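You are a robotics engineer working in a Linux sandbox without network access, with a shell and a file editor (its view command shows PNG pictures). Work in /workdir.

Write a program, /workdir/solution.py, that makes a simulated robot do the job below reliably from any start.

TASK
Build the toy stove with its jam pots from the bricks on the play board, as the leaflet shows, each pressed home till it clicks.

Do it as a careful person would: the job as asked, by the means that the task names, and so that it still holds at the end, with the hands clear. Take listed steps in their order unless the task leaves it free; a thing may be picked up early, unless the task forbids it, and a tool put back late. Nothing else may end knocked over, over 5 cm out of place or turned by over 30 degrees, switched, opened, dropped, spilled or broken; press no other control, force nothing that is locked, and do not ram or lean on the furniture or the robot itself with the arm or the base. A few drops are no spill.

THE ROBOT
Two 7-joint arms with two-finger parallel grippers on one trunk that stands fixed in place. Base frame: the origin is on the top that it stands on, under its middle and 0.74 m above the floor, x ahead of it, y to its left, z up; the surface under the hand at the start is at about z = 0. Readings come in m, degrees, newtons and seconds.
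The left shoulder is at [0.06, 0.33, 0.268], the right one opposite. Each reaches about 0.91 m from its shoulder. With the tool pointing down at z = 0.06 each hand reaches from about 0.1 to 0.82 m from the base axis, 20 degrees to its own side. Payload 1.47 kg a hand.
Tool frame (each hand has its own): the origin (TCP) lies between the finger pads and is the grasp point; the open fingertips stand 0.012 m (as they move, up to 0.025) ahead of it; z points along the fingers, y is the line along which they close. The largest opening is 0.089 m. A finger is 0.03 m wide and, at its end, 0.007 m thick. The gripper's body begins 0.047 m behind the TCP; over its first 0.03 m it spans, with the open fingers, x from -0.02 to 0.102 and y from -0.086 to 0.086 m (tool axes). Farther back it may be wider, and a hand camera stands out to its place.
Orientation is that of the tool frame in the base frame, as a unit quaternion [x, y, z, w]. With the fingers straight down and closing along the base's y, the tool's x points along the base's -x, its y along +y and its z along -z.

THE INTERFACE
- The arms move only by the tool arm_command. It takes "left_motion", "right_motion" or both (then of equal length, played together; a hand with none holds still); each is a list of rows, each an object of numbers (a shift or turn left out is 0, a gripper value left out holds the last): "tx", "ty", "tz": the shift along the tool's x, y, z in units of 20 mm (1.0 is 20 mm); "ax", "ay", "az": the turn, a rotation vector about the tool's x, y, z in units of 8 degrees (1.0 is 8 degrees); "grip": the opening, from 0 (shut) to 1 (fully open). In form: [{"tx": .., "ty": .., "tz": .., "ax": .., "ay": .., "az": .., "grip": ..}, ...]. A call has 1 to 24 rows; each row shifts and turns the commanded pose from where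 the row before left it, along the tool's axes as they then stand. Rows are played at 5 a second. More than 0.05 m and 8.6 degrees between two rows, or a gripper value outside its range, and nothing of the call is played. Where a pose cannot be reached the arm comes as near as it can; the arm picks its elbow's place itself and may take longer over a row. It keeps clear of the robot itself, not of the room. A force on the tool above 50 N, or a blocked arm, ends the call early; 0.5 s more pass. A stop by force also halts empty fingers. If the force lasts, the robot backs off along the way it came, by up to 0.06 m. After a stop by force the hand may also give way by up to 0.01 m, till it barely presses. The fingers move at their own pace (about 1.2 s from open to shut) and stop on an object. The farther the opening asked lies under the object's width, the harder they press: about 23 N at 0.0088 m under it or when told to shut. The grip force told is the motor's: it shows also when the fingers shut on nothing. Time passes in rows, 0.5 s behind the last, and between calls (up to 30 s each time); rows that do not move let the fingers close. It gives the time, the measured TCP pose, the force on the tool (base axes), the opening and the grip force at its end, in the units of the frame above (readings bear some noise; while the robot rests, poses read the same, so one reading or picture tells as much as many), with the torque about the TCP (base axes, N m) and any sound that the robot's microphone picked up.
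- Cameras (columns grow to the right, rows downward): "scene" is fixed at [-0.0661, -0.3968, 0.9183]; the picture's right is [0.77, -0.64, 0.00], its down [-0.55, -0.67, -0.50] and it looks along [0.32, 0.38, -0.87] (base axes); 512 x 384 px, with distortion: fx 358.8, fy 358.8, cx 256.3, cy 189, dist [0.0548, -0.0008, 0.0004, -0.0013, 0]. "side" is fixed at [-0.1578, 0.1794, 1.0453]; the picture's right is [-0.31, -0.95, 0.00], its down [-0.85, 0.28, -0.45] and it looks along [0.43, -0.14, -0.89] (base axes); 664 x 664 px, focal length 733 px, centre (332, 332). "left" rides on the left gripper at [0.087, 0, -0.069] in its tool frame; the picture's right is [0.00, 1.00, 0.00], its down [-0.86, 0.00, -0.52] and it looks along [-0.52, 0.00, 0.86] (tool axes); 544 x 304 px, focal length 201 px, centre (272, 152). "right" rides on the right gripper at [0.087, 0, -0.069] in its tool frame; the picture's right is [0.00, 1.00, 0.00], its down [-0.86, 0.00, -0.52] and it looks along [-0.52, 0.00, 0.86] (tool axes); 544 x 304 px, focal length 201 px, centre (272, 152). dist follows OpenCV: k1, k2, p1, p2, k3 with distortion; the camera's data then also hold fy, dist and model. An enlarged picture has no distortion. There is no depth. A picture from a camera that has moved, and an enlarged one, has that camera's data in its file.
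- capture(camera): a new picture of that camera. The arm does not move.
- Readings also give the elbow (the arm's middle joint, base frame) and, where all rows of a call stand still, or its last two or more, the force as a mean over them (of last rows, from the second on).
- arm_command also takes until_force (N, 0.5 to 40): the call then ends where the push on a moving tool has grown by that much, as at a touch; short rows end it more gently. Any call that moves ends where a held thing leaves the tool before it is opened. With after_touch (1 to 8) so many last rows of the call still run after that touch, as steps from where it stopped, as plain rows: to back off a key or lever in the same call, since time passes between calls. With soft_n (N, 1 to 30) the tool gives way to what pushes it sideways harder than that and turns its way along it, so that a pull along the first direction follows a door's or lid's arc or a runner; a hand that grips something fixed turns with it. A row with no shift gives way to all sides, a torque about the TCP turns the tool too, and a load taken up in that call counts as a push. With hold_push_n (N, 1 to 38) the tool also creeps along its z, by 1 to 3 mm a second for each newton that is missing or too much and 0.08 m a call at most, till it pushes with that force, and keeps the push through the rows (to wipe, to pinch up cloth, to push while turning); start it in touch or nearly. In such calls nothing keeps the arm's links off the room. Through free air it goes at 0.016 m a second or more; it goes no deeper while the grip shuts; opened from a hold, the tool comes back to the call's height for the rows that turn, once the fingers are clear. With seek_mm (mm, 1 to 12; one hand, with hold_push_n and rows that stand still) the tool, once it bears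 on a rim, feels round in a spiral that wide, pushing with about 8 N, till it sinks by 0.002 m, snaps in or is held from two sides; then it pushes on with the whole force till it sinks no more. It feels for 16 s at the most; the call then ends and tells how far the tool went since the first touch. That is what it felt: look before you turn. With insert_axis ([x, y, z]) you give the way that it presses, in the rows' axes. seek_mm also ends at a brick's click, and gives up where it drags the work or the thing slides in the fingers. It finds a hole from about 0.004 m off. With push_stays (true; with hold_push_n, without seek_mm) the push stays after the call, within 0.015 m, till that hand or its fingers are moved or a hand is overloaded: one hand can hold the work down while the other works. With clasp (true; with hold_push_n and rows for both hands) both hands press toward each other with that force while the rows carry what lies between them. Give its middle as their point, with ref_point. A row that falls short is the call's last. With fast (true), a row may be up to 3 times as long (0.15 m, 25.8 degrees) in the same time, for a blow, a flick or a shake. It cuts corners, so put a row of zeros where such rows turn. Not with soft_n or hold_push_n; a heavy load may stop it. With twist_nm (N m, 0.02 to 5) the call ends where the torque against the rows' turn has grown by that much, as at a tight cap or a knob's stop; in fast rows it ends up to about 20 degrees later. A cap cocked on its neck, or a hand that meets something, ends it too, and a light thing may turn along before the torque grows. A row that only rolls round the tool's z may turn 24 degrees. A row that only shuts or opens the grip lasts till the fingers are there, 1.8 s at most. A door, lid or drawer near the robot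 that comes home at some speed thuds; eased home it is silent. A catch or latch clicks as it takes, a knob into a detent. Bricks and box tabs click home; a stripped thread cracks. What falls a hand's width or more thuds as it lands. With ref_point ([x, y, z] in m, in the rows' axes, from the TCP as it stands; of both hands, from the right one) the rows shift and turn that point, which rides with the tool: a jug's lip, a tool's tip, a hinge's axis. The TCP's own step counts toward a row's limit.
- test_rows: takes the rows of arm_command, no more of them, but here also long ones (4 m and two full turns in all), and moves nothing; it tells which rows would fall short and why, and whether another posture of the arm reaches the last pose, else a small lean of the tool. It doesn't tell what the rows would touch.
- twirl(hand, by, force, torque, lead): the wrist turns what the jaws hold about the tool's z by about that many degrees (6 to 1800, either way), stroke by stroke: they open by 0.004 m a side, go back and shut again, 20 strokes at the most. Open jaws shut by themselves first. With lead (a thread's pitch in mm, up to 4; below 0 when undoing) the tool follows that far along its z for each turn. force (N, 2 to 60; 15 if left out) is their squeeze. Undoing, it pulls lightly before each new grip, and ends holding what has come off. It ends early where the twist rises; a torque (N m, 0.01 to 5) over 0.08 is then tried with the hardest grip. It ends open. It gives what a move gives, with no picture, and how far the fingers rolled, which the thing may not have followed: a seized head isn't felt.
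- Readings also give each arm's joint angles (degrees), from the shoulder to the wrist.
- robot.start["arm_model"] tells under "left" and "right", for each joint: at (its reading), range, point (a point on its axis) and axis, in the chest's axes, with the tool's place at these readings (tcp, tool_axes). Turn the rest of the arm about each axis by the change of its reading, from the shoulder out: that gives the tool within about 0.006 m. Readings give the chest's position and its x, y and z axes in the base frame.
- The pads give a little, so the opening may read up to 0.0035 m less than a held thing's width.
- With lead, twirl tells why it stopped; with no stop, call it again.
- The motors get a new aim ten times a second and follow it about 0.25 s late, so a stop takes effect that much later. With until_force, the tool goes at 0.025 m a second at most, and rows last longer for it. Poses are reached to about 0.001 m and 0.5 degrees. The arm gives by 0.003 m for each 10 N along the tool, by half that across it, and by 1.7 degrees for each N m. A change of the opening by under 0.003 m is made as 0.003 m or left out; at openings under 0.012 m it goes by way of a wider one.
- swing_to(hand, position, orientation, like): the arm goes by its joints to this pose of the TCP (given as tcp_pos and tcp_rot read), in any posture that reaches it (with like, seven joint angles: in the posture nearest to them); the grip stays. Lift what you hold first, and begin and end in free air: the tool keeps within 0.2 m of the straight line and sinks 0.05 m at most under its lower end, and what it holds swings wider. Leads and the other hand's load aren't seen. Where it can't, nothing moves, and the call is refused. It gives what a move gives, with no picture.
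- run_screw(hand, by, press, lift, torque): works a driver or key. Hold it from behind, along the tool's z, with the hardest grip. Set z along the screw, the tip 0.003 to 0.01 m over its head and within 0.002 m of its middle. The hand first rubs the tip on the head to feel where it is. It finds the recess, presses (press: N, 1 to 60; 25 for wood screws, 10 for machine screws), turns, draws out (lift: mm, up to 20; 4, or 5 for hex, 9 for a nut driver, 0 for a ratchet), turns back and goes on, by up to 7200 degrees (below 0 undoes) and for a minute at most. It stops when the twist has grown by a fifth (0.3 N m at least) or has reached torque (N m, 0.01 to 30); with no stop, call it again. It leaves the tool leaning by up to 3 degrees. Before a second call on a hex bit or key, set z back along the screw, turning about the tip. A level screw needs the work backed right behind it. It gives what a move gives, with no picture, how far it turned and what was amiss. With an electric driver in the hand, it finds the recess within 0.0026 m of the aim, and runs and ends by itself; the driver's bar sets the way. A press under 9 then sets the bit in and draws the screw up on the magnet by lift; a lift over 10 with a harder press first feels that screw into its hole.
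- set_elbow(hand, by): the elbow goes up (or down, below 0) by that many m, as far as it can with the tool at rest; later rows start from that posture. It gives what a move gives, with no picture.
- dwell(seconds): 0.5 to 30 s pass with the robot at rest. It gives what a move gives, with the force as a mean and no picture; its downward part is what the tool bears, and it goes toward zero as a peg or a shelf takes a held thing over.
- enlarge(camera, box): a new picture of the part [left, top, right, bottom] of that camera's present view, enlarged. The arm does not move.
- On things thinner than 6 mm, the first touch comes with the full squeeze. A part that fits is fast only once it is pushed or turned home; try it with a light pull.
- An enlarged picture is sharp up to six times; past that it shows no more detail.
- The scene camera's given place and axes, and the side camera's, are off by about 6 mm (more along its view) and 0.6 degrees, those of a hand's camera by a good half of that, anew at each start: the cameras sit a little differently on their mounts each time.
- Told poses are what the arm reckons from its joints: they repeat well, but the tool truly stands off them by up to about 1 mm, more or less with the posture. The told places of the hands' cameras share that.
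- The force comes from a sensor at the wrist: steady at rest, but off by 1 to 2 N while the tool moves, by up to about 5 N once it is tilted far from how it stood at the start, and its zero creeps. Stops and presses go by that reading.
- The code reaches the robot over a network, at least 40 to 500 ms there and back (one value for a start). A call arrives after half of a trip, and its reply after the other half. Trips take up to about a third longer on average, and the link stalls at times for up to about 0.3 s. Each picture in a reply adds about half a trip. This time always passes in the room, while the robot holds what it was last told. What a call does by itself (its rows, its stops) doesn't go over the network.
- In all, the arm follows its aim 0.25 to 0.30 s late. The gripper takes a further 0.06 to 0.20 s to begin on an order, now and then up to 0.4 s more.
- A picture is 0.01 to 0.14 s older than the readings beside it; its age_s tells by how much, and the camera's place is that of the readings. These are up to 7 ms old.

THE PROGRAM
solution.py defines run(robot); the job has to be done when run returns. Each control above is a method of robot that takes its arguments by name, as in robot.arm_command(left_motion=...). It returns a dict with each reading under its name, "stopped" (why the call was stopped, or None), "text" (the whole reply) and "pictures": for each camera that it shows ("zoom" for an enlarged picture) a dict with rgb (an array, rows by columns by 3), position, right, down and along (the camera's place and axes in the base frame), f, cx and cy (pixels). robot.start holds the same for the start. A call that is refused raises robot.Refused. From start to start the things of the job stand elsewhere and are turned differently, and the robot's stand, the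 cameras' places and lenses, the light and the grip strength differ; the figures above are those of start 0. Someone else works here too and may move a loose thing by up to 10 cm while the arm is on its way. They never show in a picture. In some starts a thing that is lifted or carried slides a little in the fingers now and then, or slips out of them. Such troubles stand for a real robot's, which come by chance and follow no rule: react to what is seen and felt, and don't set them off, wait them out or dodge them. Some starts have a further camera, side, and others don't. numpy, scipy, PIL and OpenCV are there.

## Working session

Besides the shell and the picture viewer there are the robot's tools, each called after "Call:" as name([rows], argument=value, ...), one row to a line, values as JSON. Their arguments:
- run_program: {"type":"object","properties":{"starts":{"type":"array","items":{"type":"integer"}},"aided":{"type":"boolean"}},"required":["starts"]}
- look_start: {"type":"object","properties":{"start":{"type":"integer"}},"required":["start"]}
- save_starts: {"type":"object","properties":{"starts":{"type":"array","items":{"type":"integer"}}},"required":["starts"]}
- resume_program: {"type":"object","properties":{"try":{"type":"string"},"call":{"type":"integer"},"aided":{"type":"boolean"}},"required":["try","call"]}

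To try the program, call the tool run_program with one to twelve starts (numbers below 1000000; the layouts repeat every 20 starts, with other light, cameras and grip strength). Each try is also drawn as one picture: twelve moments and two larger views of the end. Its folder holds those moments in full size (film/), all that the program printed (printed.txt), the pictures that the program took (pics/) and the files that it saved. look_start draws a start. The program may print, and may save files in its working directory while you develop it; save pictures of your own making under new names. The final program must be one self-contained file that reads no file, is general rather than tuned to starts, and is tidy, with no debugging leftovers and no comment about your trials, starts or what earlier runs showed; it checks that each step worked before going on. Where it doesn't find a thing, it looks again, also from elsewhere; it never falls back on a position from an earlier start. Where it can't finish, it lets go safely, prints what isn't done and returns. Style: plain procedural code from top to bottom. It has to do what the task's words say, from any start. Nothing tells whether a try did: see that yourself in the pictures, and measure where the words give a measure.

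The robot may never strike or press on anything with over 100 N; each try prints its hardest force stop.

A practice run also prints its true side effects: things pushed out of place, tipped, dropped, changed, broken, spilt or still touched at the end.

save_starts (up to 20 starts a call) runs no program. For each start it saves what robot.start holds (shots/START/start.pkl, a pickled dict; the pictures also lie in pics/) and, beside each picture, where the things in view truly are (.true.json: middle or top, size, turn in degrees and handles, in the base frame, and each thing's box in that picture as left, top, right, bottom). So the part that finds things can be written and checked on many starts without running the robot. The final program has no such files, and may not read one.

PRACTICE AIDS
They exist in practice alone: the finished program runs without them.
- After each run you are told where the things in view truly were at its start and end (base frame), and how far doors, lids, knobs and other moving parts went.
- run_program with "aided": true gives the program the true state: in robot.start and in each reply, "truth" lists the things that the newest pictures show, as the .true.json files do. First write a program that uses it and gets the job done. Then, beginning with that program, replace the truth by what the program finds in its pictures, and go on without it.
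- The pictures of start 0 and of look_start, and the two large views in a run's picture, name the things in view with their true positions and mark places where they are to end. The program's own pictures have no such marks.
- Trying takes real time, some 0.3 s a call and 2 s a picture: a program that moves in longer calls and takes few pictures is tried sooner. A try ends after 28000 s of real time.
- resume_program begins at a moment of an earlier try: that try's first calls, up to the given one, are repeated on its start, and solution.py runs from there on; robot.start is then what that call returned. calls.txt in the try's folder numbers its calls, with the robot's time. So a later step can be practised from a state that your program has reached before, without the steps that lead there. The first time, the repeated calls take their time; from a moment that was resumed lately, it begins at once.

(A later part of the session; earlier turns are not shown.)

```bash
cd /workdir; ls -R runs/002_start2 | head -50; cat runs/002_start2/calls.txt; sed -e "s/'truth': \[.*\]}\]/TRUTH/" runs/002_start2/printed.txt | cut -c1-1800 | tail -n +3; head -1 runs/002_start2/printed.txt
```

```text
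runs/002_start2:
calls.txt
film
film.png
pics
printed.txt
solution.py

runs/002_start2/film:
00_0s.png
01_0s.png
02_0s.png
03_0s.png
04_0s.png
05_0s.png
06_2s.png
07_2s.png
08_2s.png
09_2s.png
10_2s.png
11_2s.png

runs/002_start2/pics:
000_left.json
000_left.png
000_right.json
000_right.png
000_scene.json
000_scene.png
000_side.json
000_side.png
001_zoom.json
001_zoom.png
002_zoom.json
002_zoom.png
003_zoom.json
003_zoom.png
004_zoom.json
004_zoom.png
006_left.json
006_left.png
1 0.1 s enlarge
2 0.3 s enlarge
3 0.5 s enlarge
4 0.6 s enlarge
5 1.6 s arm_command
6 1.7 s capture
7 1.9 s test_rows
{'stopped': None, 'text': '2.55 times; it has an f, cx and cy of its own', '2.55 times; it has an f, cx and cy of its own': '', TRUTH}
{'zoom': {'position': array([-0.0157, -0.009 ,  1.0519]), 'right': array([ 0.3575, -0.9339,  0.    ]), 'down': array([-0.8808, -0.3372, -0.3324]), 'along': array([ 0.3105,  0.1188, -0.9431]), 'f': 1391.6, 'cx': 81.7, 'cy': 733.0, 'age_s': 0.112, 'rgb': (664, 664, 3)}}
{'stopped': None, 'text': '2.03 times; it has an f, cx and cy of its own', '2.03 times; it has an f, cx and cy of its own': '', TRUTH}
{'zoom': {'position': array([0.2737, 0.2904, 0.4204]), 'right': array([0.0021, 1.    , 0.0021]), 'down': array([ 0.8566, -0.0029,  0.516 ]), 'along': array([ 5.160e-01,  8.000e-04, -8.566e-01]), 'f': 407.2, 'cx': 265.9, 'cy': 105.4, 'age_s': 0.113, 'rgb': (304, 544, 3)}}
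{'zoom': {'position': array([0.2736, 0.2904, 0.4204]), 'right': array([0.0023, 1.    , 0.002 ]), 'down': array([ 0.8566, -0.003 ,  0.516 ]), 'along': array([ 5.160e-01,  6.000e-04, -8.566e-01]), 'f': 1214.6, 'cx': 435.2, 'cy': 315.2, 'age_s': 0.116, 'rgb': (304, 544, 3)}}
{'zoom': {'position': array([0.2736, 0.2903, 0.4204]), 'right': array([0.0024, 1.    , 0.002 ]), 'down': array([ 0.8566, -0.0032,  0.5159]), 'along': array([ 5.159e-01,  5.000e-04, -8.567e-01]), 'f': 200.9, 'cx': 272.0, 'cy': 152.0, 'age_s': 0.096, 'rgb': (304, 544, 3)}}
{'stopped': None, 'text': "t: 1.6\nleft_tcp_pos: [0.3602, 0.2903, 0.3609]\nleft_tcp_rot: [0.002, 1.0, 0.001, 0.0]\nleft_contact_force: [0.2, 0.1, -0.1]\nleft_torque: [-0.02, 0.02, -0.01]\nleft_gripper_width: 0.0888\nleft_grasp_force: 0.1\nleft_joint angles: [50.3, -40.0, -27.8, 124.6, -17.5, 92.0, -152.5]\nleft_elbow: [-0.019, 0.4631, 0.5221]\nright_tcp_pos: [0.4463, -0.1223, 0.251]\nright_tcp_rot: [0.0, 1.0, 0.0, 0.0]\nright_contact_force: [0.1, 0.0, 0.0]\nright_torque: [0.01, 0.01, 0.0]\nright_gripper_width: 0.0888\nright_grasp_force: 0.1\nright_joint angles: [36.8, -6.8, -8.1, 120.6, -1.0, 66.2, -150.9]\nright_elbow: [0.0779, -0.326, 0.565]\nleft joints allow a turn about the tool's z of: [90.0, -360.0]\nchest position: [-0.0001, 0.0, 0.268]\nchest axes: [[1.0, 0.0, 0.0], [0.0, 1.0, 0.0], [0.0, 0.0, 1.0]]", 't': 1.6, 'left_tcp_pos': [0.3602, 0.2903, 0.3609], 'left_tcp_rot': [0.002, 1.0, 0.001, 0.0], 'left_contact_force': [0.2, 0.1, -0.1], 'left_torque': [-0.02, 0.02, -0.01], 'left_gripper_width': 0.0888, 'left_grasp_force': 0.1, 'left_joint angles': [50.3, -40.0, -27.8, 124.6, -17.5, 92.0, -152.5], 'left_elbow': [-0.019, 0.4631, 0.5221], 'right_tcp_pos': [0.4463, -0.1223, 0.251], 'right_tcp_rot': [0.0, 1.0, 0.0, 0.0], 'right_contact_force':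 [0.1, 0.0, 0.0], 'right_torque': [0.01, 0.01, 0.0], 'right_gripper_width': 0.0888, 'right_grasp_force': 0.1, 'right_joint angles': [36.8, -6.8, -8.1, 120.6, -1.0, 66.2, -150.9], 'right_elbow': [0.0779, -0.326, 0.565], "left joints allow a turn about the tool's z of": [90.0, -360.0], 'chest position': [-0.0001, 0.0, 0.268], 'chest axes': [[1.0, 0.0, 0.0], [0.0, 1.0, 0.0], [0.0, 0.0, 1.0]], TRUTH}
{}
{'stopped': None, 'text': 'taken', 'taken': '', TRUTH}
{'stopped': None, 'text': 'left hand would fall short: row 2 (row 2: joint 1 at its end (1 is at the shoulder); short by 0.622 m and 0.0 degrees; no clear posture reaches the last pose from here)', 'left hand would fall short': 'row 2 (row 2: joint 1 at its end (1 is at the shoulder); short by 0.622 m and 0.0 degrees; no clear posture reaches the last pose from here)', TRUTH, 'pictures': {}}
6.899050235748291
['Refused', 'start']
```

```bash
cd /workdir; cat > solution.py <<'EOF'
import numpy as np, time, pickle
from scipy.spatial.transform import Rotation as Rot
def pose(r,h):
    return np.array(r[h+'_tcp_pos']),Rot.from_quat(r[h+'_tcp_rot'])
def rows_to(p,R,p1,R1,step=0.04,astep=8):
    rv=(R.inv()*R1).as_rotvec(degrees=True)
    n=int(max(1,np.ceil(np.linalg.norm(p1-p)/step),np.ceil(np.linalg.norm(rv)/astep)))
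    rows=[]
    for i in range(n):
        Ri=R*Rot.from_rotvec(rv*i/n,degrees=True)
        d=Ri.inv().apply((p1-p)/n)/0.02
        a=rv/n/8
        rows.append(dict(tx=d[0],ty=d[1],tz=d[2],ax=a[0],ay=a[1],az=a[2]))
    return [{k:float(v) for k,v in r.items()} for r in rows]
def run(robot):
    r=robot.start
    def go(h,p1,R1):
        nonlocal r
        p,R=pose(r,h)
        rows=rows_to(p,R,np.array(p1),R1)
        for i in range(0,len(rows),24):
            r=robot.arm_command(**{h+'_motion':rows[i:i+24]})
        print(r['t'],r['stopped'],r[h+'_tcp_pos'],r[h+'_tcp_rot'],r[h+'_joint angles'])
    D=Rot.from_quat([0,1,0,0])
    go('right',[0.35,-0.35,0.3],D)
    R=Rot.from_euler('y',-30,degrees=True)*D
    go('left',[0.42,0.06,0.29],R)
    c=robot.capture(camera='left')
    p=c['pictures']['left']
    for y0 in range(0,304,76):
        for x0 in range(136,408,136):
            robot.enlarge(camera='left',box=[x0,y0,x0+136,y0+76])
EOF
```

```text
(no output)
```

Call:
run_program(starts=[2])

```text
start 2: the program ran to its end; ended at 7 s after 11 calls; force stops 0; side effects: none; picture: runs/003_start2/film.png
truly, at the start (base frame, m): green base plate middle [0.278, 0.059, 0.011], turned -88.0 degrees; black two-by-three brick middle [0.193, 0.243, 0.016], turned 78.0 degrees; white two-by-three brick middle [0.418, 0.033, 0.018], turned -31.0 degrees; white two-by-three brick middle [0.373, 0.495, 0.012], turned 146.0 degrees; orange two-by-three brick middle [0.391, 0.178, 0.018], turned -164.0 degrees; white two-by-three brick middle [0.514, 0.226, 0.016], turned 149.0 degrees; white two-by-three brick middle [0.28, 0.314, 0.018], turned 144.0 degrees; dark grey three-by-three building plate middle [0.482, -0.166, 0.011], turned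 170.0 degrees; dark grey three-by-three building plate middle [0.116, -0.116, 0.005], turned 126.0 degrees; white one-by-six brick middle [0.174, -0.015, 0.012], turned -90.0 degrees; purple round brick middle [0.128, -0.026, 0.012], turned 109.0 degrees; blue round brick middle [0.376, 0.417, 0.012], turned -46.0 degrees; red round plate middle [0.317, -0.292, 0.009], turned 165.0 degrees; blue round brick middle [0.188, 0.425, 0.012], turned 76.0 degrees; yellow one-by-two brick middle [0.573, 0.392, 0.012], turned 4.0 degrees; black round plate middle [0.215, -0.214, 0.011], turned 121.0 degrees
truly, at the end (base frame, m): green base plate middle [0.278, 0.059, 0.011], turned -88.0 degrees; black two-by-three brick middle [0.193, 0.243, 0.016], turned 78.0 degrees; white two-by-three brick middle [0.418, 0.033, 0.018], turned -31.0 degrees; white two-by-three brick middle [0.373, 0.495, 0.012], turned 146.0 degrees; orange two-by-three brick middle [0.391, 0.178, 0.018], turned -164.0 degrees; white two-by-three brick middle [0.514, 0.226, 0.016], turned 149.0 degrees; white two-by-three brick middle [0.28, 0.314, 0.018], turned 144.0 degrees; dark grey three-by-three building plate middle [0.482, -0.166, 0.011], turned 170.0 degrees; dark grey three-by-three building plate middle [0.116, -0.116, 0.005], turned 126.0 degrees; white one-by-six brick middle [0.174, -0.015, 0.012], turned -90.0 degrees; purple round brick middle [0.128, -0.026, 0.012], turned 109.0 degrees; blue round brick middle [0.376, 0.417, 0.012], turned -46.0 degrees; red round plate middle [0.317, -0.292, 0.009], turned 165.0 degrees; blue round brick middle [0.188, 0.425, 0.012], turned 76.0 degrees; yellow one-by-two brick middle [0.573, 0.392, 0.012], turned 4.0 degrees; black round plate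 middle [0.215, -0.214, 0.011], turned 121.0 degrees
2.9 None [0.3505, -0.349, 0.2998] [0.0, 1.0, 0.0, 0.0] [26.5, -41.0, -21.9, 137.4, -14.3, 81.8, -168.3]
4.9 None [0.4198, 0.0595, 0.2901] [0.0, 0.966, 0.0, 0.258] [52.1, -20.7, -6.5, 135.3, -32.1, 47.8, -116.2]
```

```bash
cd /workdir; ls runs/003_start2/pics; python3 -c "
from PIL import Image
import glob
fs=sorted(glob.glob('runs/003_start2/pics/*zoom.png'))
W=Image.new('RGB',(544*2,304*4))
for i,f in enumerate(fs): W.paste(Image.open(f),(544*(i%2),304*(i//2)))
W=W.rotate(180).resize((1632,1824),Image.LANCZOS)
W.save('v/leaf.png')
"
```

```text
000_left.json
000_left.png
000_right.json
000_right.png
000_scene.json
000_scene.png
000_side.json
000_side.png
003_left.json
003_left.png
005_zoom.json
005_zoom.png
006_zoom.json
006_zoom.png
007_zoom.json
007_zoom.png
008_zoom.json
008_zoom.png
009_zoom.json
009_zoom.png
010_zoom.json
010_zoom.png
011_zoom.json
011_zoom.png
012_zoom.json
012_zoom.png
```

View /workdir/v/leaf.png

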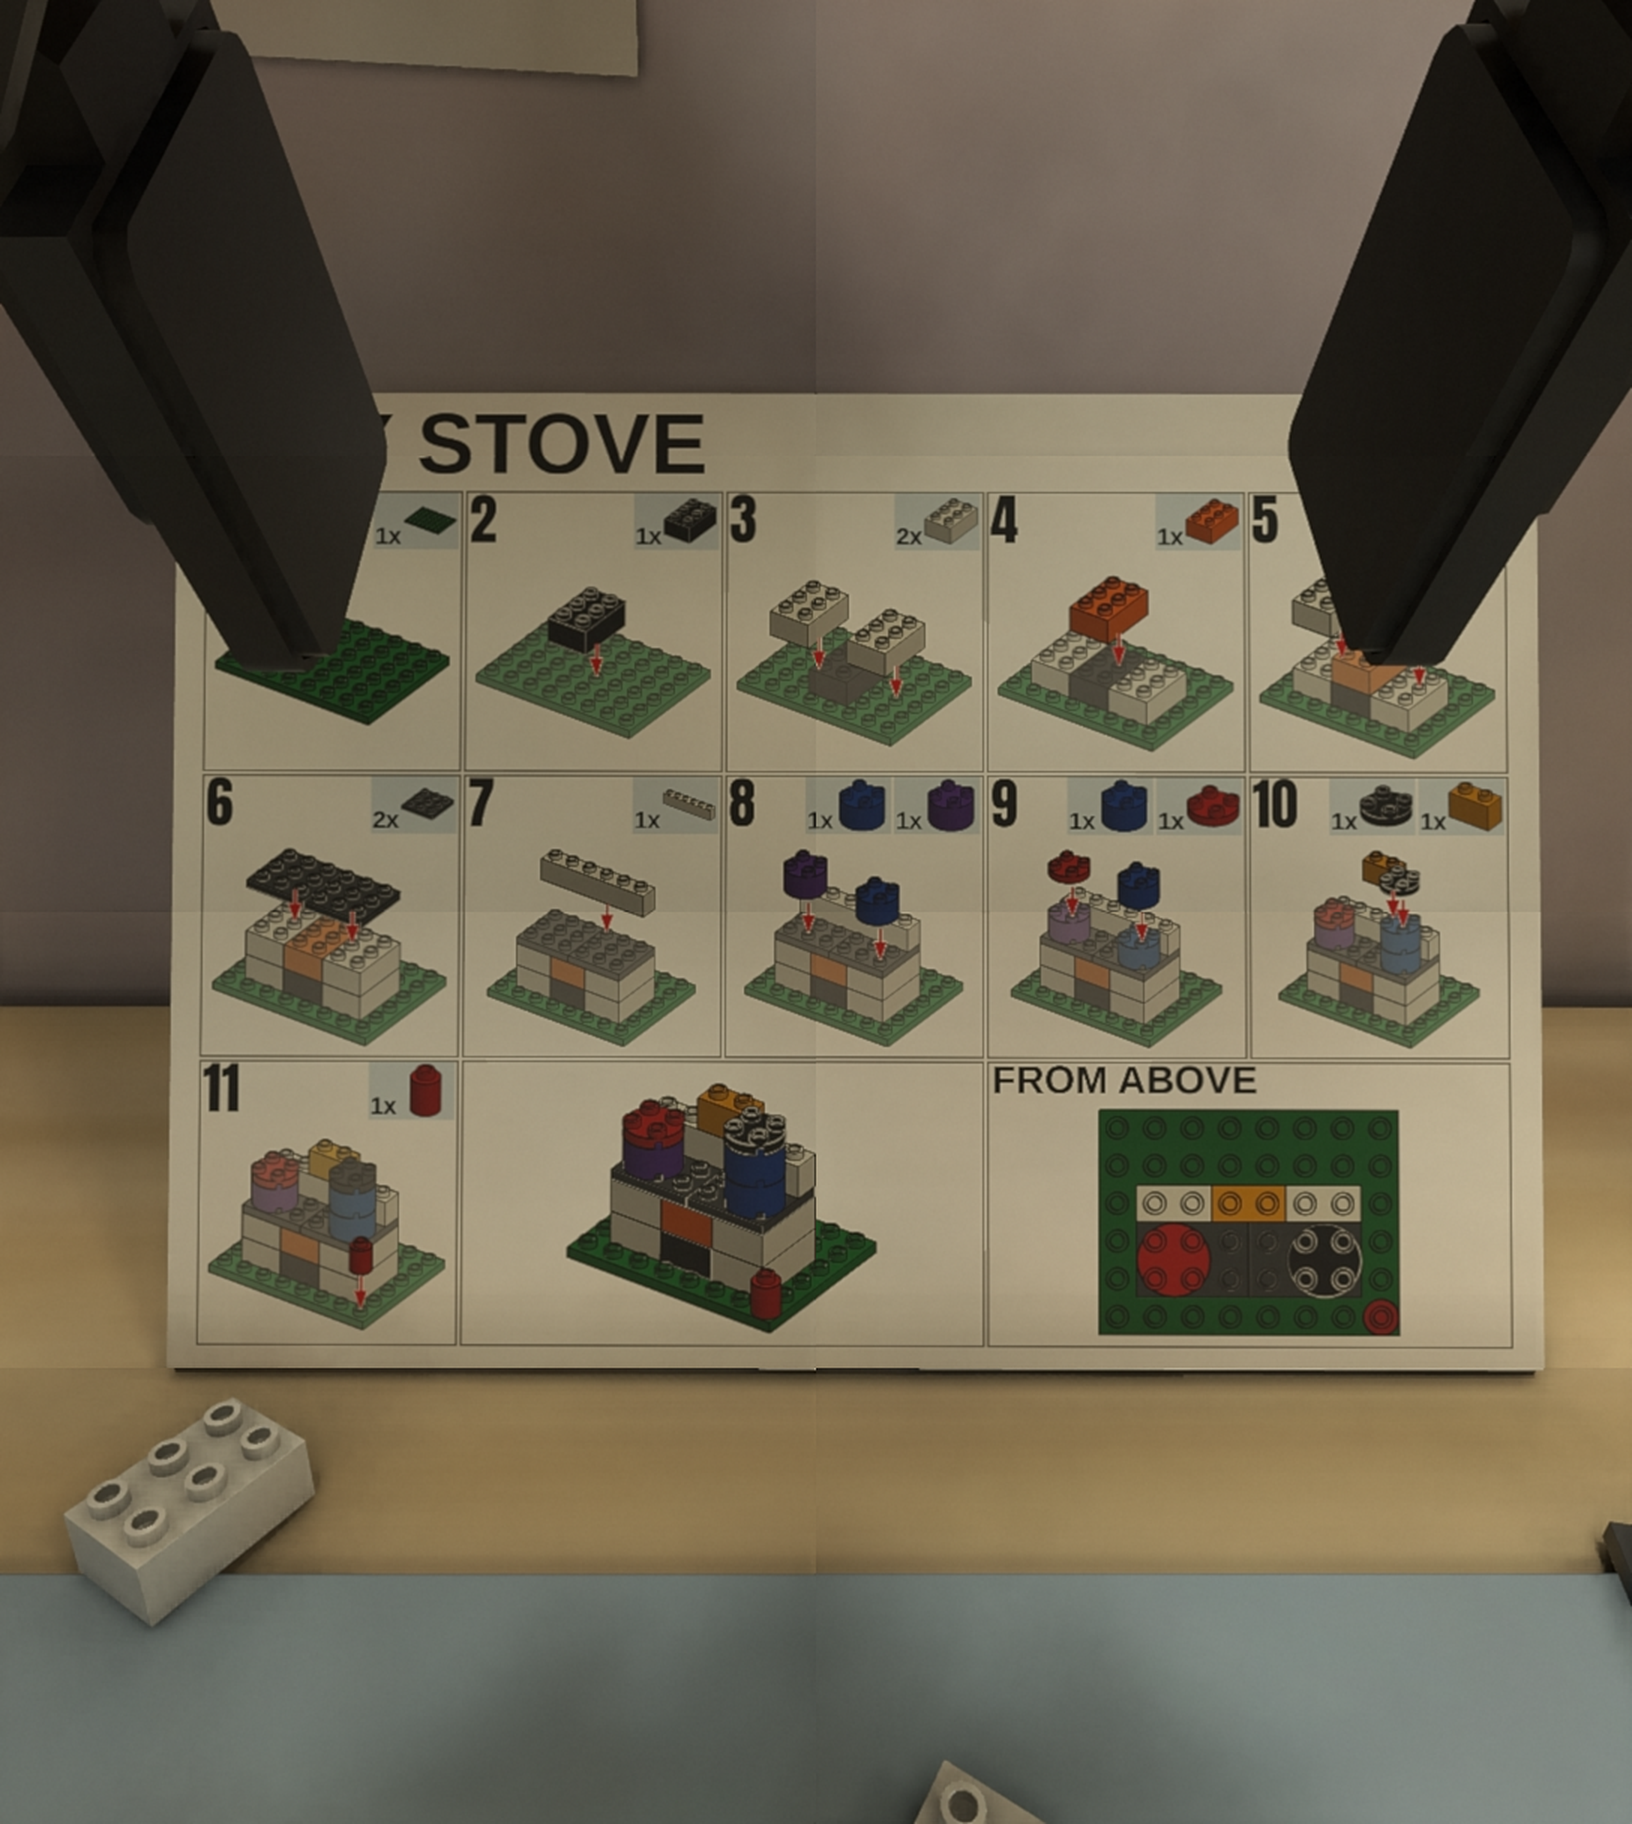

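```bash
cd /workdir; mkdir -p exp; cat > exp/base.py <<'EOF'
import numpy as np, time, pickle, os
from scipy.spatial.transform import Rotation as Rot
D=Rot.from_quat([0,1,0,0])
S={}
def down(psi,pitch=0):
    return Rot.from_euler('z',psi,degrees=True)*D*Rot.from_euler('y',pitch,degrees=True)
def pose(h):
    r=S['r']
    return np.array(r[h+'_tcp_pos']),Rot.from_quat(r[h+'_tcp_rot'])
def rows_to(p,R,p1,R1,step=0.04,astep=8):
    rv=(R.inv()*R1).as_rotvec(degrees=True)
    n=int(max(1,np.ceil(np.linalg.norm(p1-p)/step),np.ceil(np.linalg.norm(rv)/astep)))
    rows=[]
    for i in range(n):
        Ri=R*Rot.from_rotvec(rv*i/n,degrees=True)
        d=Ri.inv().apply((p1-p)/n)/0.02
        a=rv/n/8
        rows.append(dict(tx=d[0],ty=d[1],tz=d[2],ax=a[0],ay=a[1],az=a[2]))
    return [{k:float(v) for k,v in r.items()} for r in rows]
def show(h,tag=''):
    r=S['r']
    std=('t:','left_','right_','chest')
    extra=[l for l in r['text'].split('\n') if not l.startswith(std)]
    print(tag,r['t'],r['stopped'],r[h+'_tcp_pos'],r[h+'_tcp_rot'],'F',r[h+'_contact_force'],'T',r[h+'_torque'],'w',r[h+'_gripper_width'],r[h+'_grasp_force'],r[h+'_joint angles'],extra)
def cmd(h,rows,tag='',**kw):
    S['r']=S['robot'].arm_command(**{h+'_motion':rows},**kw)
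    if tag is not None: show(h,tag)
def go(h,p1,R1,grip=None,step=0.04,tag='go',**kw):
    p,R=pose(h)
    rows=rows_to(p,R,np.array(p1,float),R1,step)
    if grip is not None: rows[0]['grip']=grip
    for i in range(0,len(rows),24):
        cmd(h,rows[i:i+24],tag,**kw)
def dwell(h,s=0.5,tag='dwell'):
    S['r']=S['robot'].dwell(seconds=s)
    if tag is not None: show(h,tag)
def cam(h):
    p,R=pose(h)
    M=R.as_matrix()
    a=np.radians(31.1)
    return p+M@[0.087,0,-0.069],np.array([M@[0,1,0],M@[-np.cos(a),0,-np.sin(a)],M@[-np.sin(a),0,np.cos(a)]])
def zoom(h,P,z):
    c,A=cam(h)
    q=A@(np.array(P)-c)
    u,v=272+200.9*q[0]/q[2],152+200.9*q[1]/q[2]
    w,hh=272/z,152/z
    u=np.clip(u,w,544-w); v=np.clip(v,hh,304-hh)
    return S['robot'].enlarge(camera=h,box=[float(u-w),float(v-hh),float(u+w),float(v+hh)])
def tip(w):
    s=(0.035465-(0.0889-w)/2)/0.055
    return 0.012+0.055*np.sqrt(1-s*s)-0.04204
def truth(name,r=None):
    r=r or S['robot'].start
    return [t for t in r['truth'] if t['name']==name]
EOF
cat > exp/e1.py <<'EOF'
def run(robot):
    S['robot']=robot; S['r']=robot.start
    print(os.getcwd(), os.listdir('.'))
    h='left'
    go('right',[0.3,-0.4,0.3],D)
    b=truth('black two-by-three brick')[0]; pl=truth('green base plate')[0]
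    c=np.array(b['centre']); psi=(b['yaw']-90+20)%180-20
    R=down(psi)
    go(h,[c[0],c[1],0.09],R,grip=0.75)
    dwell(h); dwell(h)
    zoom(h,c,4)
    zt=b['foot_top_z'][0]+0.007+tip(0.048)
    go(h,[c[0],c[1],zt],R,step=0.02)
    zoom(h,c,3)
    cmd(h,[{'grip':0.0}],'close')
    dwell(h)
    zoom(h,c,3)
    go(h,[c[0],c[1],0.1],R)
    robot.capture(camera=h)
    yaw=np.radians(pl['yaw']); U=np.array([np.cos(yaw),np.sin(yaw),0]); V=np.array([-np.sin(yaw),np.cos(yaw),0])
    t=np.array(pl['centre'])+U*0+V*(-0.008)
    R=down(pl['yaw']+180)
    go(h,[t[0],t[1],0.1],R)
    zp=0.006+0.0064+0.007+tip(0.048)
    go(h,[t[0],t[1],zp+0.015],R)
    dwell(h)
    go(h,[t[0],t[1],zp+0.015],R)
    dwell(h)
    zoom(h,[t[0],t[1],0.02],2)
    zoom(h,[t[0],t[1],0.035],4)
    cmd(h,[{'tz':0.1}]*12,'touch',until_force=3)
    dwell(h)
    for i in range(14):
        cmd(h,[{'tz':0.05},{},{}],'press')
        if 'click' in S['r']['text']: break
    zoom(h,[t[0],t[1],0.02],3)
    cmd(h,[{'grip':0.7}],'open')
    go(h,[t[0],t[1],0.12],R)
    r=zoom(h,[t[0],t[1],0.02],2.5)
    print(truth('black two-by-three brick',r),truth('green base plate',r))
EOF
cat exp/base.py exp/e1.py > solution.py
```

```text
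(no output)
```

Call:
run_program(starts=[1], aided=true)

```text
start 1: the program ran to its end; ended at 49 s after 39 calls; force stops 0; side effects: none; picture: runs/004_start1/film.png
truly, at the start (base frame, m): green base plate middle [0.278, 0.059, 0.011], turned -88.0 degrees; black two-by-three brick middle [0.427, 0.349, 0.018], turned -168.0 degrees; white two-by-three brick middle [0.209, 0.423, 0.015], turned 87.0 degrees; white two-by-three brick middle [0.576, 0.347, 0.012], turned 173.0 degrees; orange two-by-three brick middle [0.378, 0.083, 0.018], turned -52.0 degrees; white two-by-three brick middle [0.292, 0.198, 0.018], turned -126.0 degrees; white two-by-three brick middle [0.397, 0.192, 0.018], turned -34.0 degrees; dark grey three-by-three building plate middle [0.33, -0.335, 0.005], turned 85.0 degrees; dark grey three-by-three building plate middle [0.283, -0.068, 0.011], turned 42.0 degrees; white one-by-six brick middle [0.094, -0.093, 0.012], turned -137.0 degrees; purple round brick middle [0.221, -0.16, 0.018], turned 105.0 degrees; blue round brick middle [0.55, 0.405, 0.012], turned -38.0 degrees; red round plate middle [0.259, -0.339, 0.005], turned 108.0 degrees; blue round brick middle [0.297, 0.267, 0.018], turned 55.0 degrees; yellow one-by-two brick middle [0.193, 0.07, 0.016], turned -172.0 degrees; black round plate middle [0.12, -0.166, 0.005], turned 164.0 degrees
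truly, at the end (base frame, m): green base plate middle [0.279, 0.058, 0.011], turned -88.0 degrees; black two-by-three brick middle [0.271, 0.056, 0.028], turned -178.0 degrees; white two-by-three brick middle [0.209, 0.423, 0.015], turned 87.0 degrees; white two-by-three brick middle [0.576, 0.347, 0.012], turned 173.0 degrees; orange two-by-three brick middle [0.378, 0.083, 0.018], turned -52.0 degrees; white two-by-three brick middle [0.292, 0.198, 0.018], turned -126.0 degrees; white two-by-three brick middle [0.397, 0.192, 0.018], turned -34.0 degrees; dark grey three-by-three building plate middle [0.33, -0.335, 0.005], turned 85.0 degrees; dark grey three-by-three building plate middle [0.283, -0.068, 0.011], turned 42.0 degrees; white one-by-six brick middle [0.094, -0.093, 0.012], turned -137.0 degrees; purple round brick middle [0.221, -0.16, 0.018], turned 105.0 degrees; blue round brick middle [0.55, 0.405, 0.012], turned -38.0 degrees; red round plate middle [0.259, -0.339, 0.005], turned 108.0 degrees; blue round brick middle [0.297, 0.267, 0.018], turned 55.0 degrees; yellow one-by-two brick middle [0.194, 0.07, 0.016], turned -172.0 degrees; black round plate middle [0.12, -0.166, 0.005], turned 164.0 degrees
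left joints allow a turn about the tool's z of: [140.0, -210.0]"]
press 37.6 None [0.2705, 0.0573, 0.0459] [0.719, -0.695, -0.001, 0.0] F [-4.6, 4.5, 20.5] T [0.29, 0.19, 0.02] w 0.0476 27.7 [38.0, -1.7, 14.5, 154.5, 1.0, 27.3, -36.5] ["left joints allow a turn about the tool's z of: [140.0, -210.0]"]
press 38.9 None [0.2707, 0.0572, 0.0459] [0.719, -0.695, -0.001, 0.0] F [-4.5, 4.2, 20.3] T [0.28, 0.19, 0.03] w 0.0476 27.0 [38.0, -1.7, 14.5, 154.5, 1.0, 27.3, -36.6] ["left joints allow a turn about the tool's z of: [140.0, -210.0]"]
press 40.2 None [0.2708, 0.057, 0.0459] [0.719, -0.695, -0.001, 0.0] F [-3.3, 6.8, 22.8] T [0.23, 0.21, -0.01] w 0.0476 27.6 [38.0, -1.7, 14.5, 154.5, 1.0, 27.2, -36.5] ["left joints allow a turn about the tool's z of: [140.0, -210.0]"]
press 41.5 None [0.2709, 0.0568, 0.0458] [0.719, -0.695, 0.001, 0.001] F [-3.6, 6.2, 24.4] T [0.2, 0.18, 0.0] w 0.0476 27.7 [38.0, -1.7, 14.5, 154.7, 1.1, 26.9, -36.6] ["left joints allow a turn about the tool's z of: [140.0, -210.0]"]
press 42.9 None [0.271, 0.0565, 0.0451] [0.719, -0.695, 0.002, 0.001] F [-4.3, 7.1, 26.6] T [0.13, 0.16, 0.0] w 0.0476 27.9 [38.0, -1.6, 14.5, 154.7, 1.1, 26.6, -36.6] ["left joints allow a turn about the tool's z of: [140.0, -210.0]"]
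press 44.2 None [0.2709, 0.0561, 0.0439] [0.719, -0.695, 0.002, 0.001] F [-4.5, 6.8, 27.0] T [0.15, 0.14, -0.01] w 0.0476 27.4 [37.9, -1.2, 14.5, 154.7, 0.9, 26.3, -36.5] ["left joints allow a turn about the tool's z of: [140.0, -210.0]"]
press 45.5 None [0.271, 0.0559, 0.0439] [0.719, -0.695, 0.002, 0.001] F [-4.2, 6.5, 26.6] T [0.13, 0.18, 0.0] w 0.0476 27.7 [37.9, -1.2, 14.5, 154.6, 0.9, 26.3, -36.5] ["left joints allow a turn about the tool's z of: [140.0, -210.0]"]
open 47.7 None [0.2711, 0.0559, 0.0438] [0.719, -0.695, 0.002, 0.001] F [0.1, 0.0, -0.3] T [0.01, 0.01, 0.0] w 0.0624 0.0 [37.9, -1.2, 14.6, 154.6, 0.9, 26.3, -36.5] ["left joints allow a turn about the tool's z of: [140.0, -210.0]"]
go 48.8 None [0.2684, 0.0613, 0.1082] [0.722, -0.692, 0.002, -0.001] F [0.1, 0.3, -0.5] T [-0.04, 0.0, 0.0] w 0.0624 0.0 [38.6, -14.0, 14.2, 153.1, 5.1, 40.4, -39.2] ["left joints allow a turn about the tool's z of: [140.0, -250.0]"]
[{'name': 'black two-by-three brick', 'centre': [0.271, 0.056, 0.028], 'size': [0.048, 0.032, 0.023], 'yaw': -178.0, 'tilt': 0, 'foot_top_z': [0.016, 0.04]}] [{'name': 'green base plate', 'centre': [0.279, 0.058, 0.011], 'size': [0.128, 0.096, 0.011], 'yaw': -88.0, 'tilt': 0, 'foot_top_z': [0.006, 0.017]}]
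```

```bash
cd /workdir; sed -e 's/"left joints allow[^"]*"//' -e 's/"right joints allow[^"]*"//' runs/004_start1/printed.txt | cut -c1-260 | head -26; python3 -c "
from PIL import Image
import glob
fs=sorted(glob.glob('runs/004_start1/pics/*.png'))[4:]
print(fs)
W=Image.new('RGB',(544*3,304*3))
for i,f in enumerate(fs): W.paste(Image.open(f).rotate(180),(544*(i%3),304*(i//3)))
W.save('v/a.png')
"
```

```text
/workdir/runs/004_start1 ['.link', 'solution.py', 'printed.txt', 'pics']
go 2.3 None [0.2997, -0.4002, 0.2997] [0.001, 1.0, 0.002, 0.0] F [0.4, 0.2, 0.1] T [-0.05, 0.04, 0.01] w 0.0888 0.0 [40.8, -61.2, -33.7, 140.5, -29.1, 95.2, -159.9] []
go 5.6 None [0.4264, 0.3499, 0.0904] [0.778, -0.628, -0.002, 0.0] F [0.0, 0.0, 0.2] T [0.0, -0.01, 0.0] w 0.0668 0.0 [15.6, -5.9, -18.9, 148.6, -3.5, 37.1, -78.2] []
dwell 6.8 None [0.4267, 0.3495, 0.0907] [0.777, -0.629, -0.001, -0.001] F [0.0, -0.2, 0.1] T [0.03, 0.0, 0.0] w 0.0668 0.0 [15.7, -6.0, -18.9, 148.7, -3.6, 37.0, -78.2] []
dwell 7.9 None [0.4267, 0.3495, 0.0907] [0.777, -0.629, -0.001, -0.001] F [0.0, 0.0, -0.1] T [0.0, 0.0, 0.0] w 0.0668 0.1 [15.7, -6.0, -18.9, 148.7, -3.6, 37.0, -78.2] []
go 9.5 None [0.427, 0.3491, 0.0355] [0.777, -0.629, -0.002, 0.0] F [-0.2, -0.2, -0.1] T [0.03, -0.02, 0.0] w 0.0668 0.0 [16.0, 4.2, -18.4, 150.1, 2.5, 26.1, -82.7] []
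close 11.8 None [0.427, 0.3494, 0.0358] [0.777, -0.629, -0.001, -0.001] F [-0.2, -0.2, 0.0] T [0.03, -0.01, 0.0] w 0.0476 27.3 [16.0, 4.1, -18.5, 150.2, 2.5, 26.0, -82.6] []
dwell 13.0 None [0.427, 0.3494, 0.0358] [0.777, -0.629, -0.001, -0.001] F [-0.1, -0.3, 0.1] T [0.06, -0.01, 0.0] w 0.0476 27.5 [16.0, 4.1, -18.5, 150.2, 2.5, 26.0, -82.6] []
go 14.4 None [0.4271, 0.349, 0.0997] [0.777, -0.629, 0.001, 0.001] F [0.2, -0.4, -0.1] T [0.05, 0.03, 0.0] w 0.0476 27.4 [15.3, -7.3, -18.6, 148.2, -3.4, 38.7, -78.5] []
go 18.0 None [0.2708, 0.059, 0.1003] [0.719, -0.695, -0.001, -0.001] F [0.1, -0.3, -0.1] T [0.04, 0.0, 0.0] w 0.0476 27.5 [39.0, -11.8, 13.6, 152.7, 4.3, 39.0, -39.2] []
go 19.1 None [0.2702, 0.0582, 0.0577] [0.719, -0.695, 0.0, 0.001] F [0.1, -0.4, -0.2] T [0.06, 0.01, 0.01] w 0.0476 27.5 [38.3, -4.3, 14.3, 154.6, 2.4, 29.6, -37.6] []
dwell 20.3 None [0.2702, 0.0583, 0.0577] [0.719, -0.695, 0.0, 0.001] F [0.0, -0.4, -0.2] T [0.06, 0.01, 0.01] w 0.0476 26.9 [38.3, -4.3, 14.3, 154.6, 2.4, 29.6, -37.6] []
go 22.0 None [0.2699, 0.0582, 0.0567] [0.719, -0.695, 0.0, 0.001] F [0.1, -0.5, 0.0] T [0.07, 0.02, 0.0] w 0.0476 27.5 [38.3, -4.1, 14.3, 154.6, 2.3, 29.4, -37.5] []
dwell 23.1 None [0.2699, 0.0582, 0.0567] [0.719, -0.695, 0.0, 0.001] F [0.0, -0.3, -0.1] T [0.04, 0.0, 0.0] w 0.0476 27.5 [38.3, -4.1, 14.3, 154.6, 2.3, 29.4, -37.5] []
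touch 25.9 stopped in row 8 (left hand): the force on the tool changed by as much as was asked; the commanded pose now lies on the row's line, as far along as the tool got [0.2702, 0.0578, 0.0463] [0.719, -0.695, 0.0, 0.001] F [0.3, -0.3, 0.4] T [0.02, 0.03, 0
dwell 27.1 None [0.27, 0.058, 0.0463] [0.719, -0.695, 0.0, 0.001] F [0.0, -0.3, 0.0] T [0.04, 0.01, 0.01] w 0.0476 27.1 [38.1, -2.0, 14.4, 154.8, 1.3, 27.1, -36.8] []
press 28.4 None [0.2701, 0.0579, 0.0462] [0.719, -0.695, 0.0, 0.0] F [-0.4, 0.5, 2.5] T [0.07, 0.07, 0.0] w 0.0476 27.0 [38.0, -1.9, 14.4, 154.7, 1.3, 27.3, -36.8] []
press 29.7 None [0.2701, 0.0578, 0.0462] [0.719, -0.695, -0.002, 0.001] F [-1.1, 1.1, 5.4] T [0.14, 0.08, 0.01] w 0.0476 27.8 [38.0, -1.9, 14.4, 154.7, 1.2, 27.3, -36.7] []
press 31.0 None [0.2701, 0.0579, 0.0462] [0.719, -0.695, -0.001, 0.001] F [-1.3, 0.4, 7.1] T [0.14, 0.11, 0.01] w 0.0476 27.1 [38.0, -1.9, 14.4, 154.7, 1.3, 27.2, -36.8] []
press 32.3 None [0.2702, 0.0578, 0.0462] [0.719, -0.695, -0.001, 0.0] F [-1.9, 1.0, 9.8] T [0.19, 0.14, 0.02] w 0.0476 27.6 [38.0, -1.9, 14.4, 154.7, 1.2, 27.3, -36.7] []
press 33.6 None [0.2702, 0.0577, 0.0462] [0.719, -0.695, -0.001, 0.0] F [-2.6, 1.7, 12.3] T [0.24, 0.15, 0.03] w 0.0476 27.0 [38.0, -1.8, 14.5, 154.6, 1.1, 27.4, -36.6] []
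press 35.0 None [0.2703, 0.0576, 0.0462] [0.719, -0.695, -0.002, 0.0] F [-3.4, 2.5, 15.3] T [0.3, 0.16, 0.03] w 0.0476 27.1 [38.0, -1.8, 14.5, 154.5, 1.0, 27.5, -36.5] []
press 36.3 None [0.2703, 0.0575, 0.046] [0.719, -0.695, -0.003, -0.001] F [-1.8, 4.1, 16.9] T [0.35, 0.18, 0.0] w 0.0476 27.4 [38.0, -1.7, 14.5, 154.5, 0.8, 27.4, -36.3] []
press 37.6 None [0.2705, 0.0573, 0.0459] [0.719, -0.695, -0.001, 0.0] F [-4.6, 4.5, 20.5] T [0.29, 0.19, 0.02] w 0.0476 27.7 [38.0, -1.7, 14.5, 154.5, 1.0, 27.3, -36.5] []
press 38.9 None [0.2707, 0.0572, 0.0459] [0.719, -0.695, -0.001, 0.0] F [-4.5, 4.2, 20.3] T [0.28, 0.19, 0.03] w 0.0476 27.0 [38.0, -1.7, 14.5, 154.5, 1.0, 27.3, -36.6] []
press 40.2 None [0.2708, 0.057, 0.0459] [0.719, -0.695, -0.001, 0.0] F [-3.3, 6.8, 22.8] T [0.23, 0.21, -0.01] w 0.0476 27.6 [38.0, -1.7, 14.5, 154.5, 1.0, 27.2, -36.5] []
['runs/004_start1/pics/006_zoom.png', 'runs/004_start1/pics/008_zoom.png', 'runs/004_start1/pics/012_zoom.png', 'runs/004_start1/pics/014_left.png', 'runs/004_start1/pics/022_zoom.png', 'runs/004_start1/pics/023_zoom.png', 'runs/004_start1/pics/044_zoom.png', 'runs/004_start1/pics/047_zoom.png']
```

View /workdir/v/a.png

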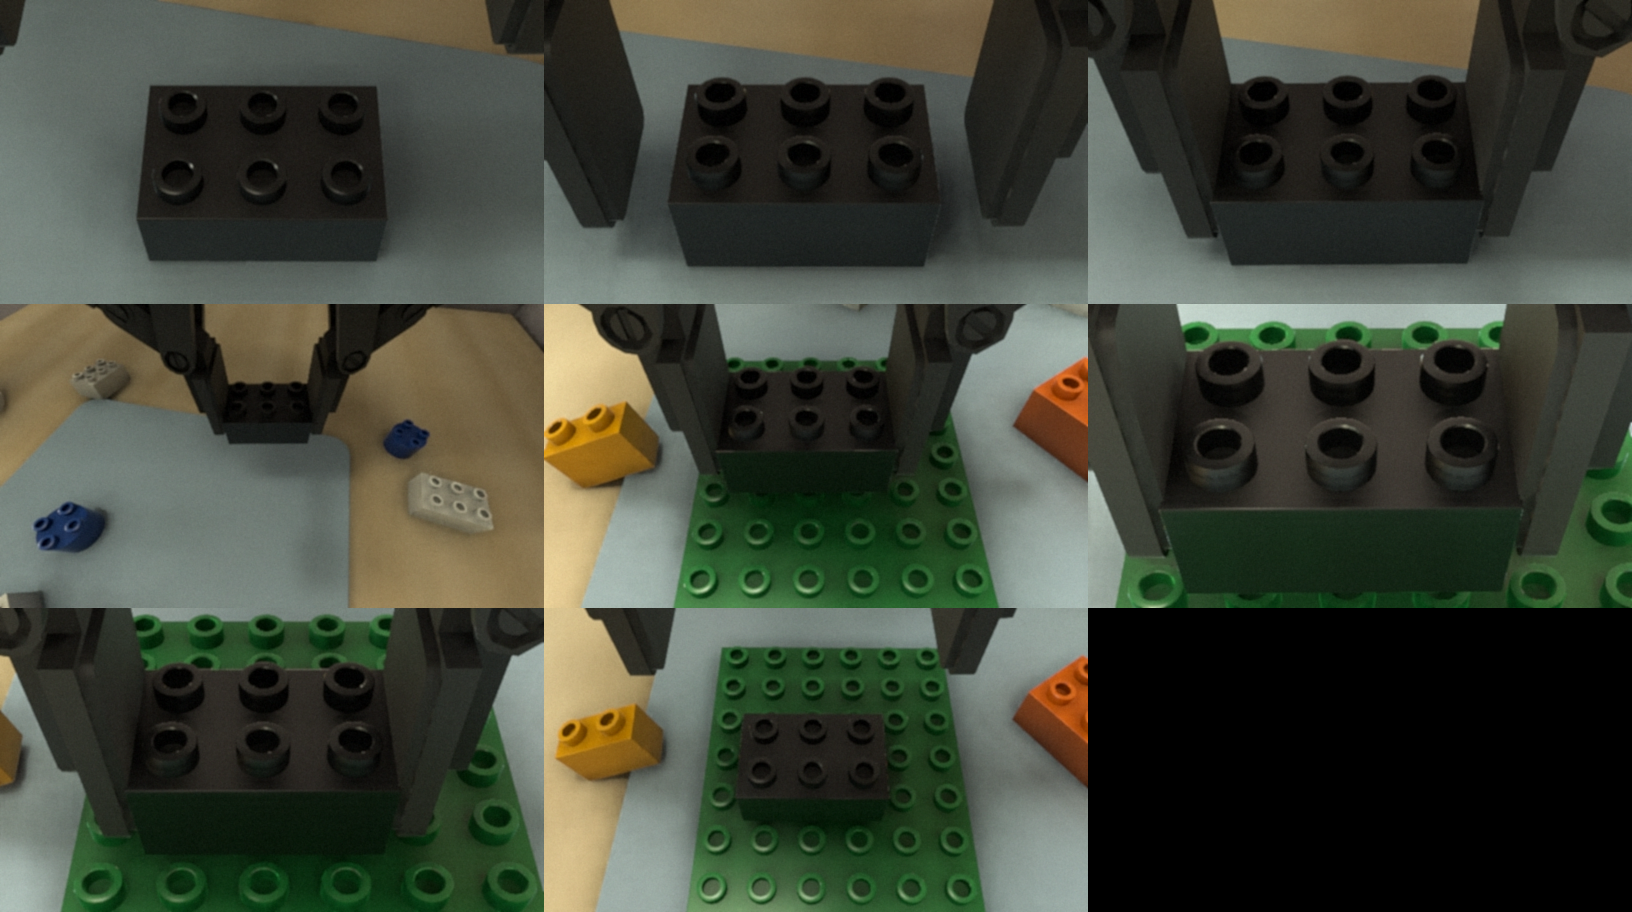

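```bash
cd /workdir
cat > tools_rect.py <<'EOF'
import numpy as np, cv2, json, pickle, sys
def proj(p,P):
    q=(P-p['position'])@np.array([p['right'],p['down'],p['along']]).T
    x,y=q[...,0]/q[...,2],q[...,1]/q[...,2]
    if 'dist' in p:
        k1,k2,p1,p2,k3=p['dist']; r2=x*x+y*y; s=1+k1*r2+k2*r2*r2
        x,y=x*s+2*p1*x*y+p2*(r2+2*x*x),y*s+p1*(r2+2*y*y)+2*p2*x*y
    return np.where(q[...,2]>0,p['f']*x+p['cx']-.5,-99),p.get('fy',p['f'])*y+p['cy']-.5
if __name__=='__main__':
  tiles=[]
  for s in range(20):
    d=pickle.load(open(f'shots/{s}/start.pkl','rb'))
    b=[t for t in json.load(open(f'shots/{s}/pics/000_side.true.json'))['things'] if 'base' in t['name']][0]['centre']
    ys=b[1]+0.75-np.arange(500)*0.003; xs=b[0]+0.55-np.arange(310)*0.003
    X,Y=np.meshgrid(xs,ys,indexing='ij'); P=np.stack([X,Y,0*X],-1)
    u,v=proj(d['pictures']['side'],P)
    im=cv2.remap(d['pictures']['side']['rgb'],u.astype('f4'),v.astype('f4'),cv2.INTER_LINEAR)
    for dx in (0.28,): cv2.line(im,(0,int((0.55-dx)/0.003)),(499,int((0.55-dx)/0.003)),(255,0,0),1)
    for dy in (0.175,-0.175,-0.45): cv2.line(im,(int((0.75-dy)/0.003),0),(int((0.75-dy)/0.003),309),(255,0,0),1)
    cv2.putText(im,str(s),(5,25),0,0.9,(255,255,0),2)
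    tiles.append(im)
  W=np.vstack([np.hstack(tiles[i*4:i*4+4]) for i in range(5)])
  cv2.imwrite('v/a.png',W[...,::-1])
EOF
python3 tools_rect.py
```

```text
(no output)
```

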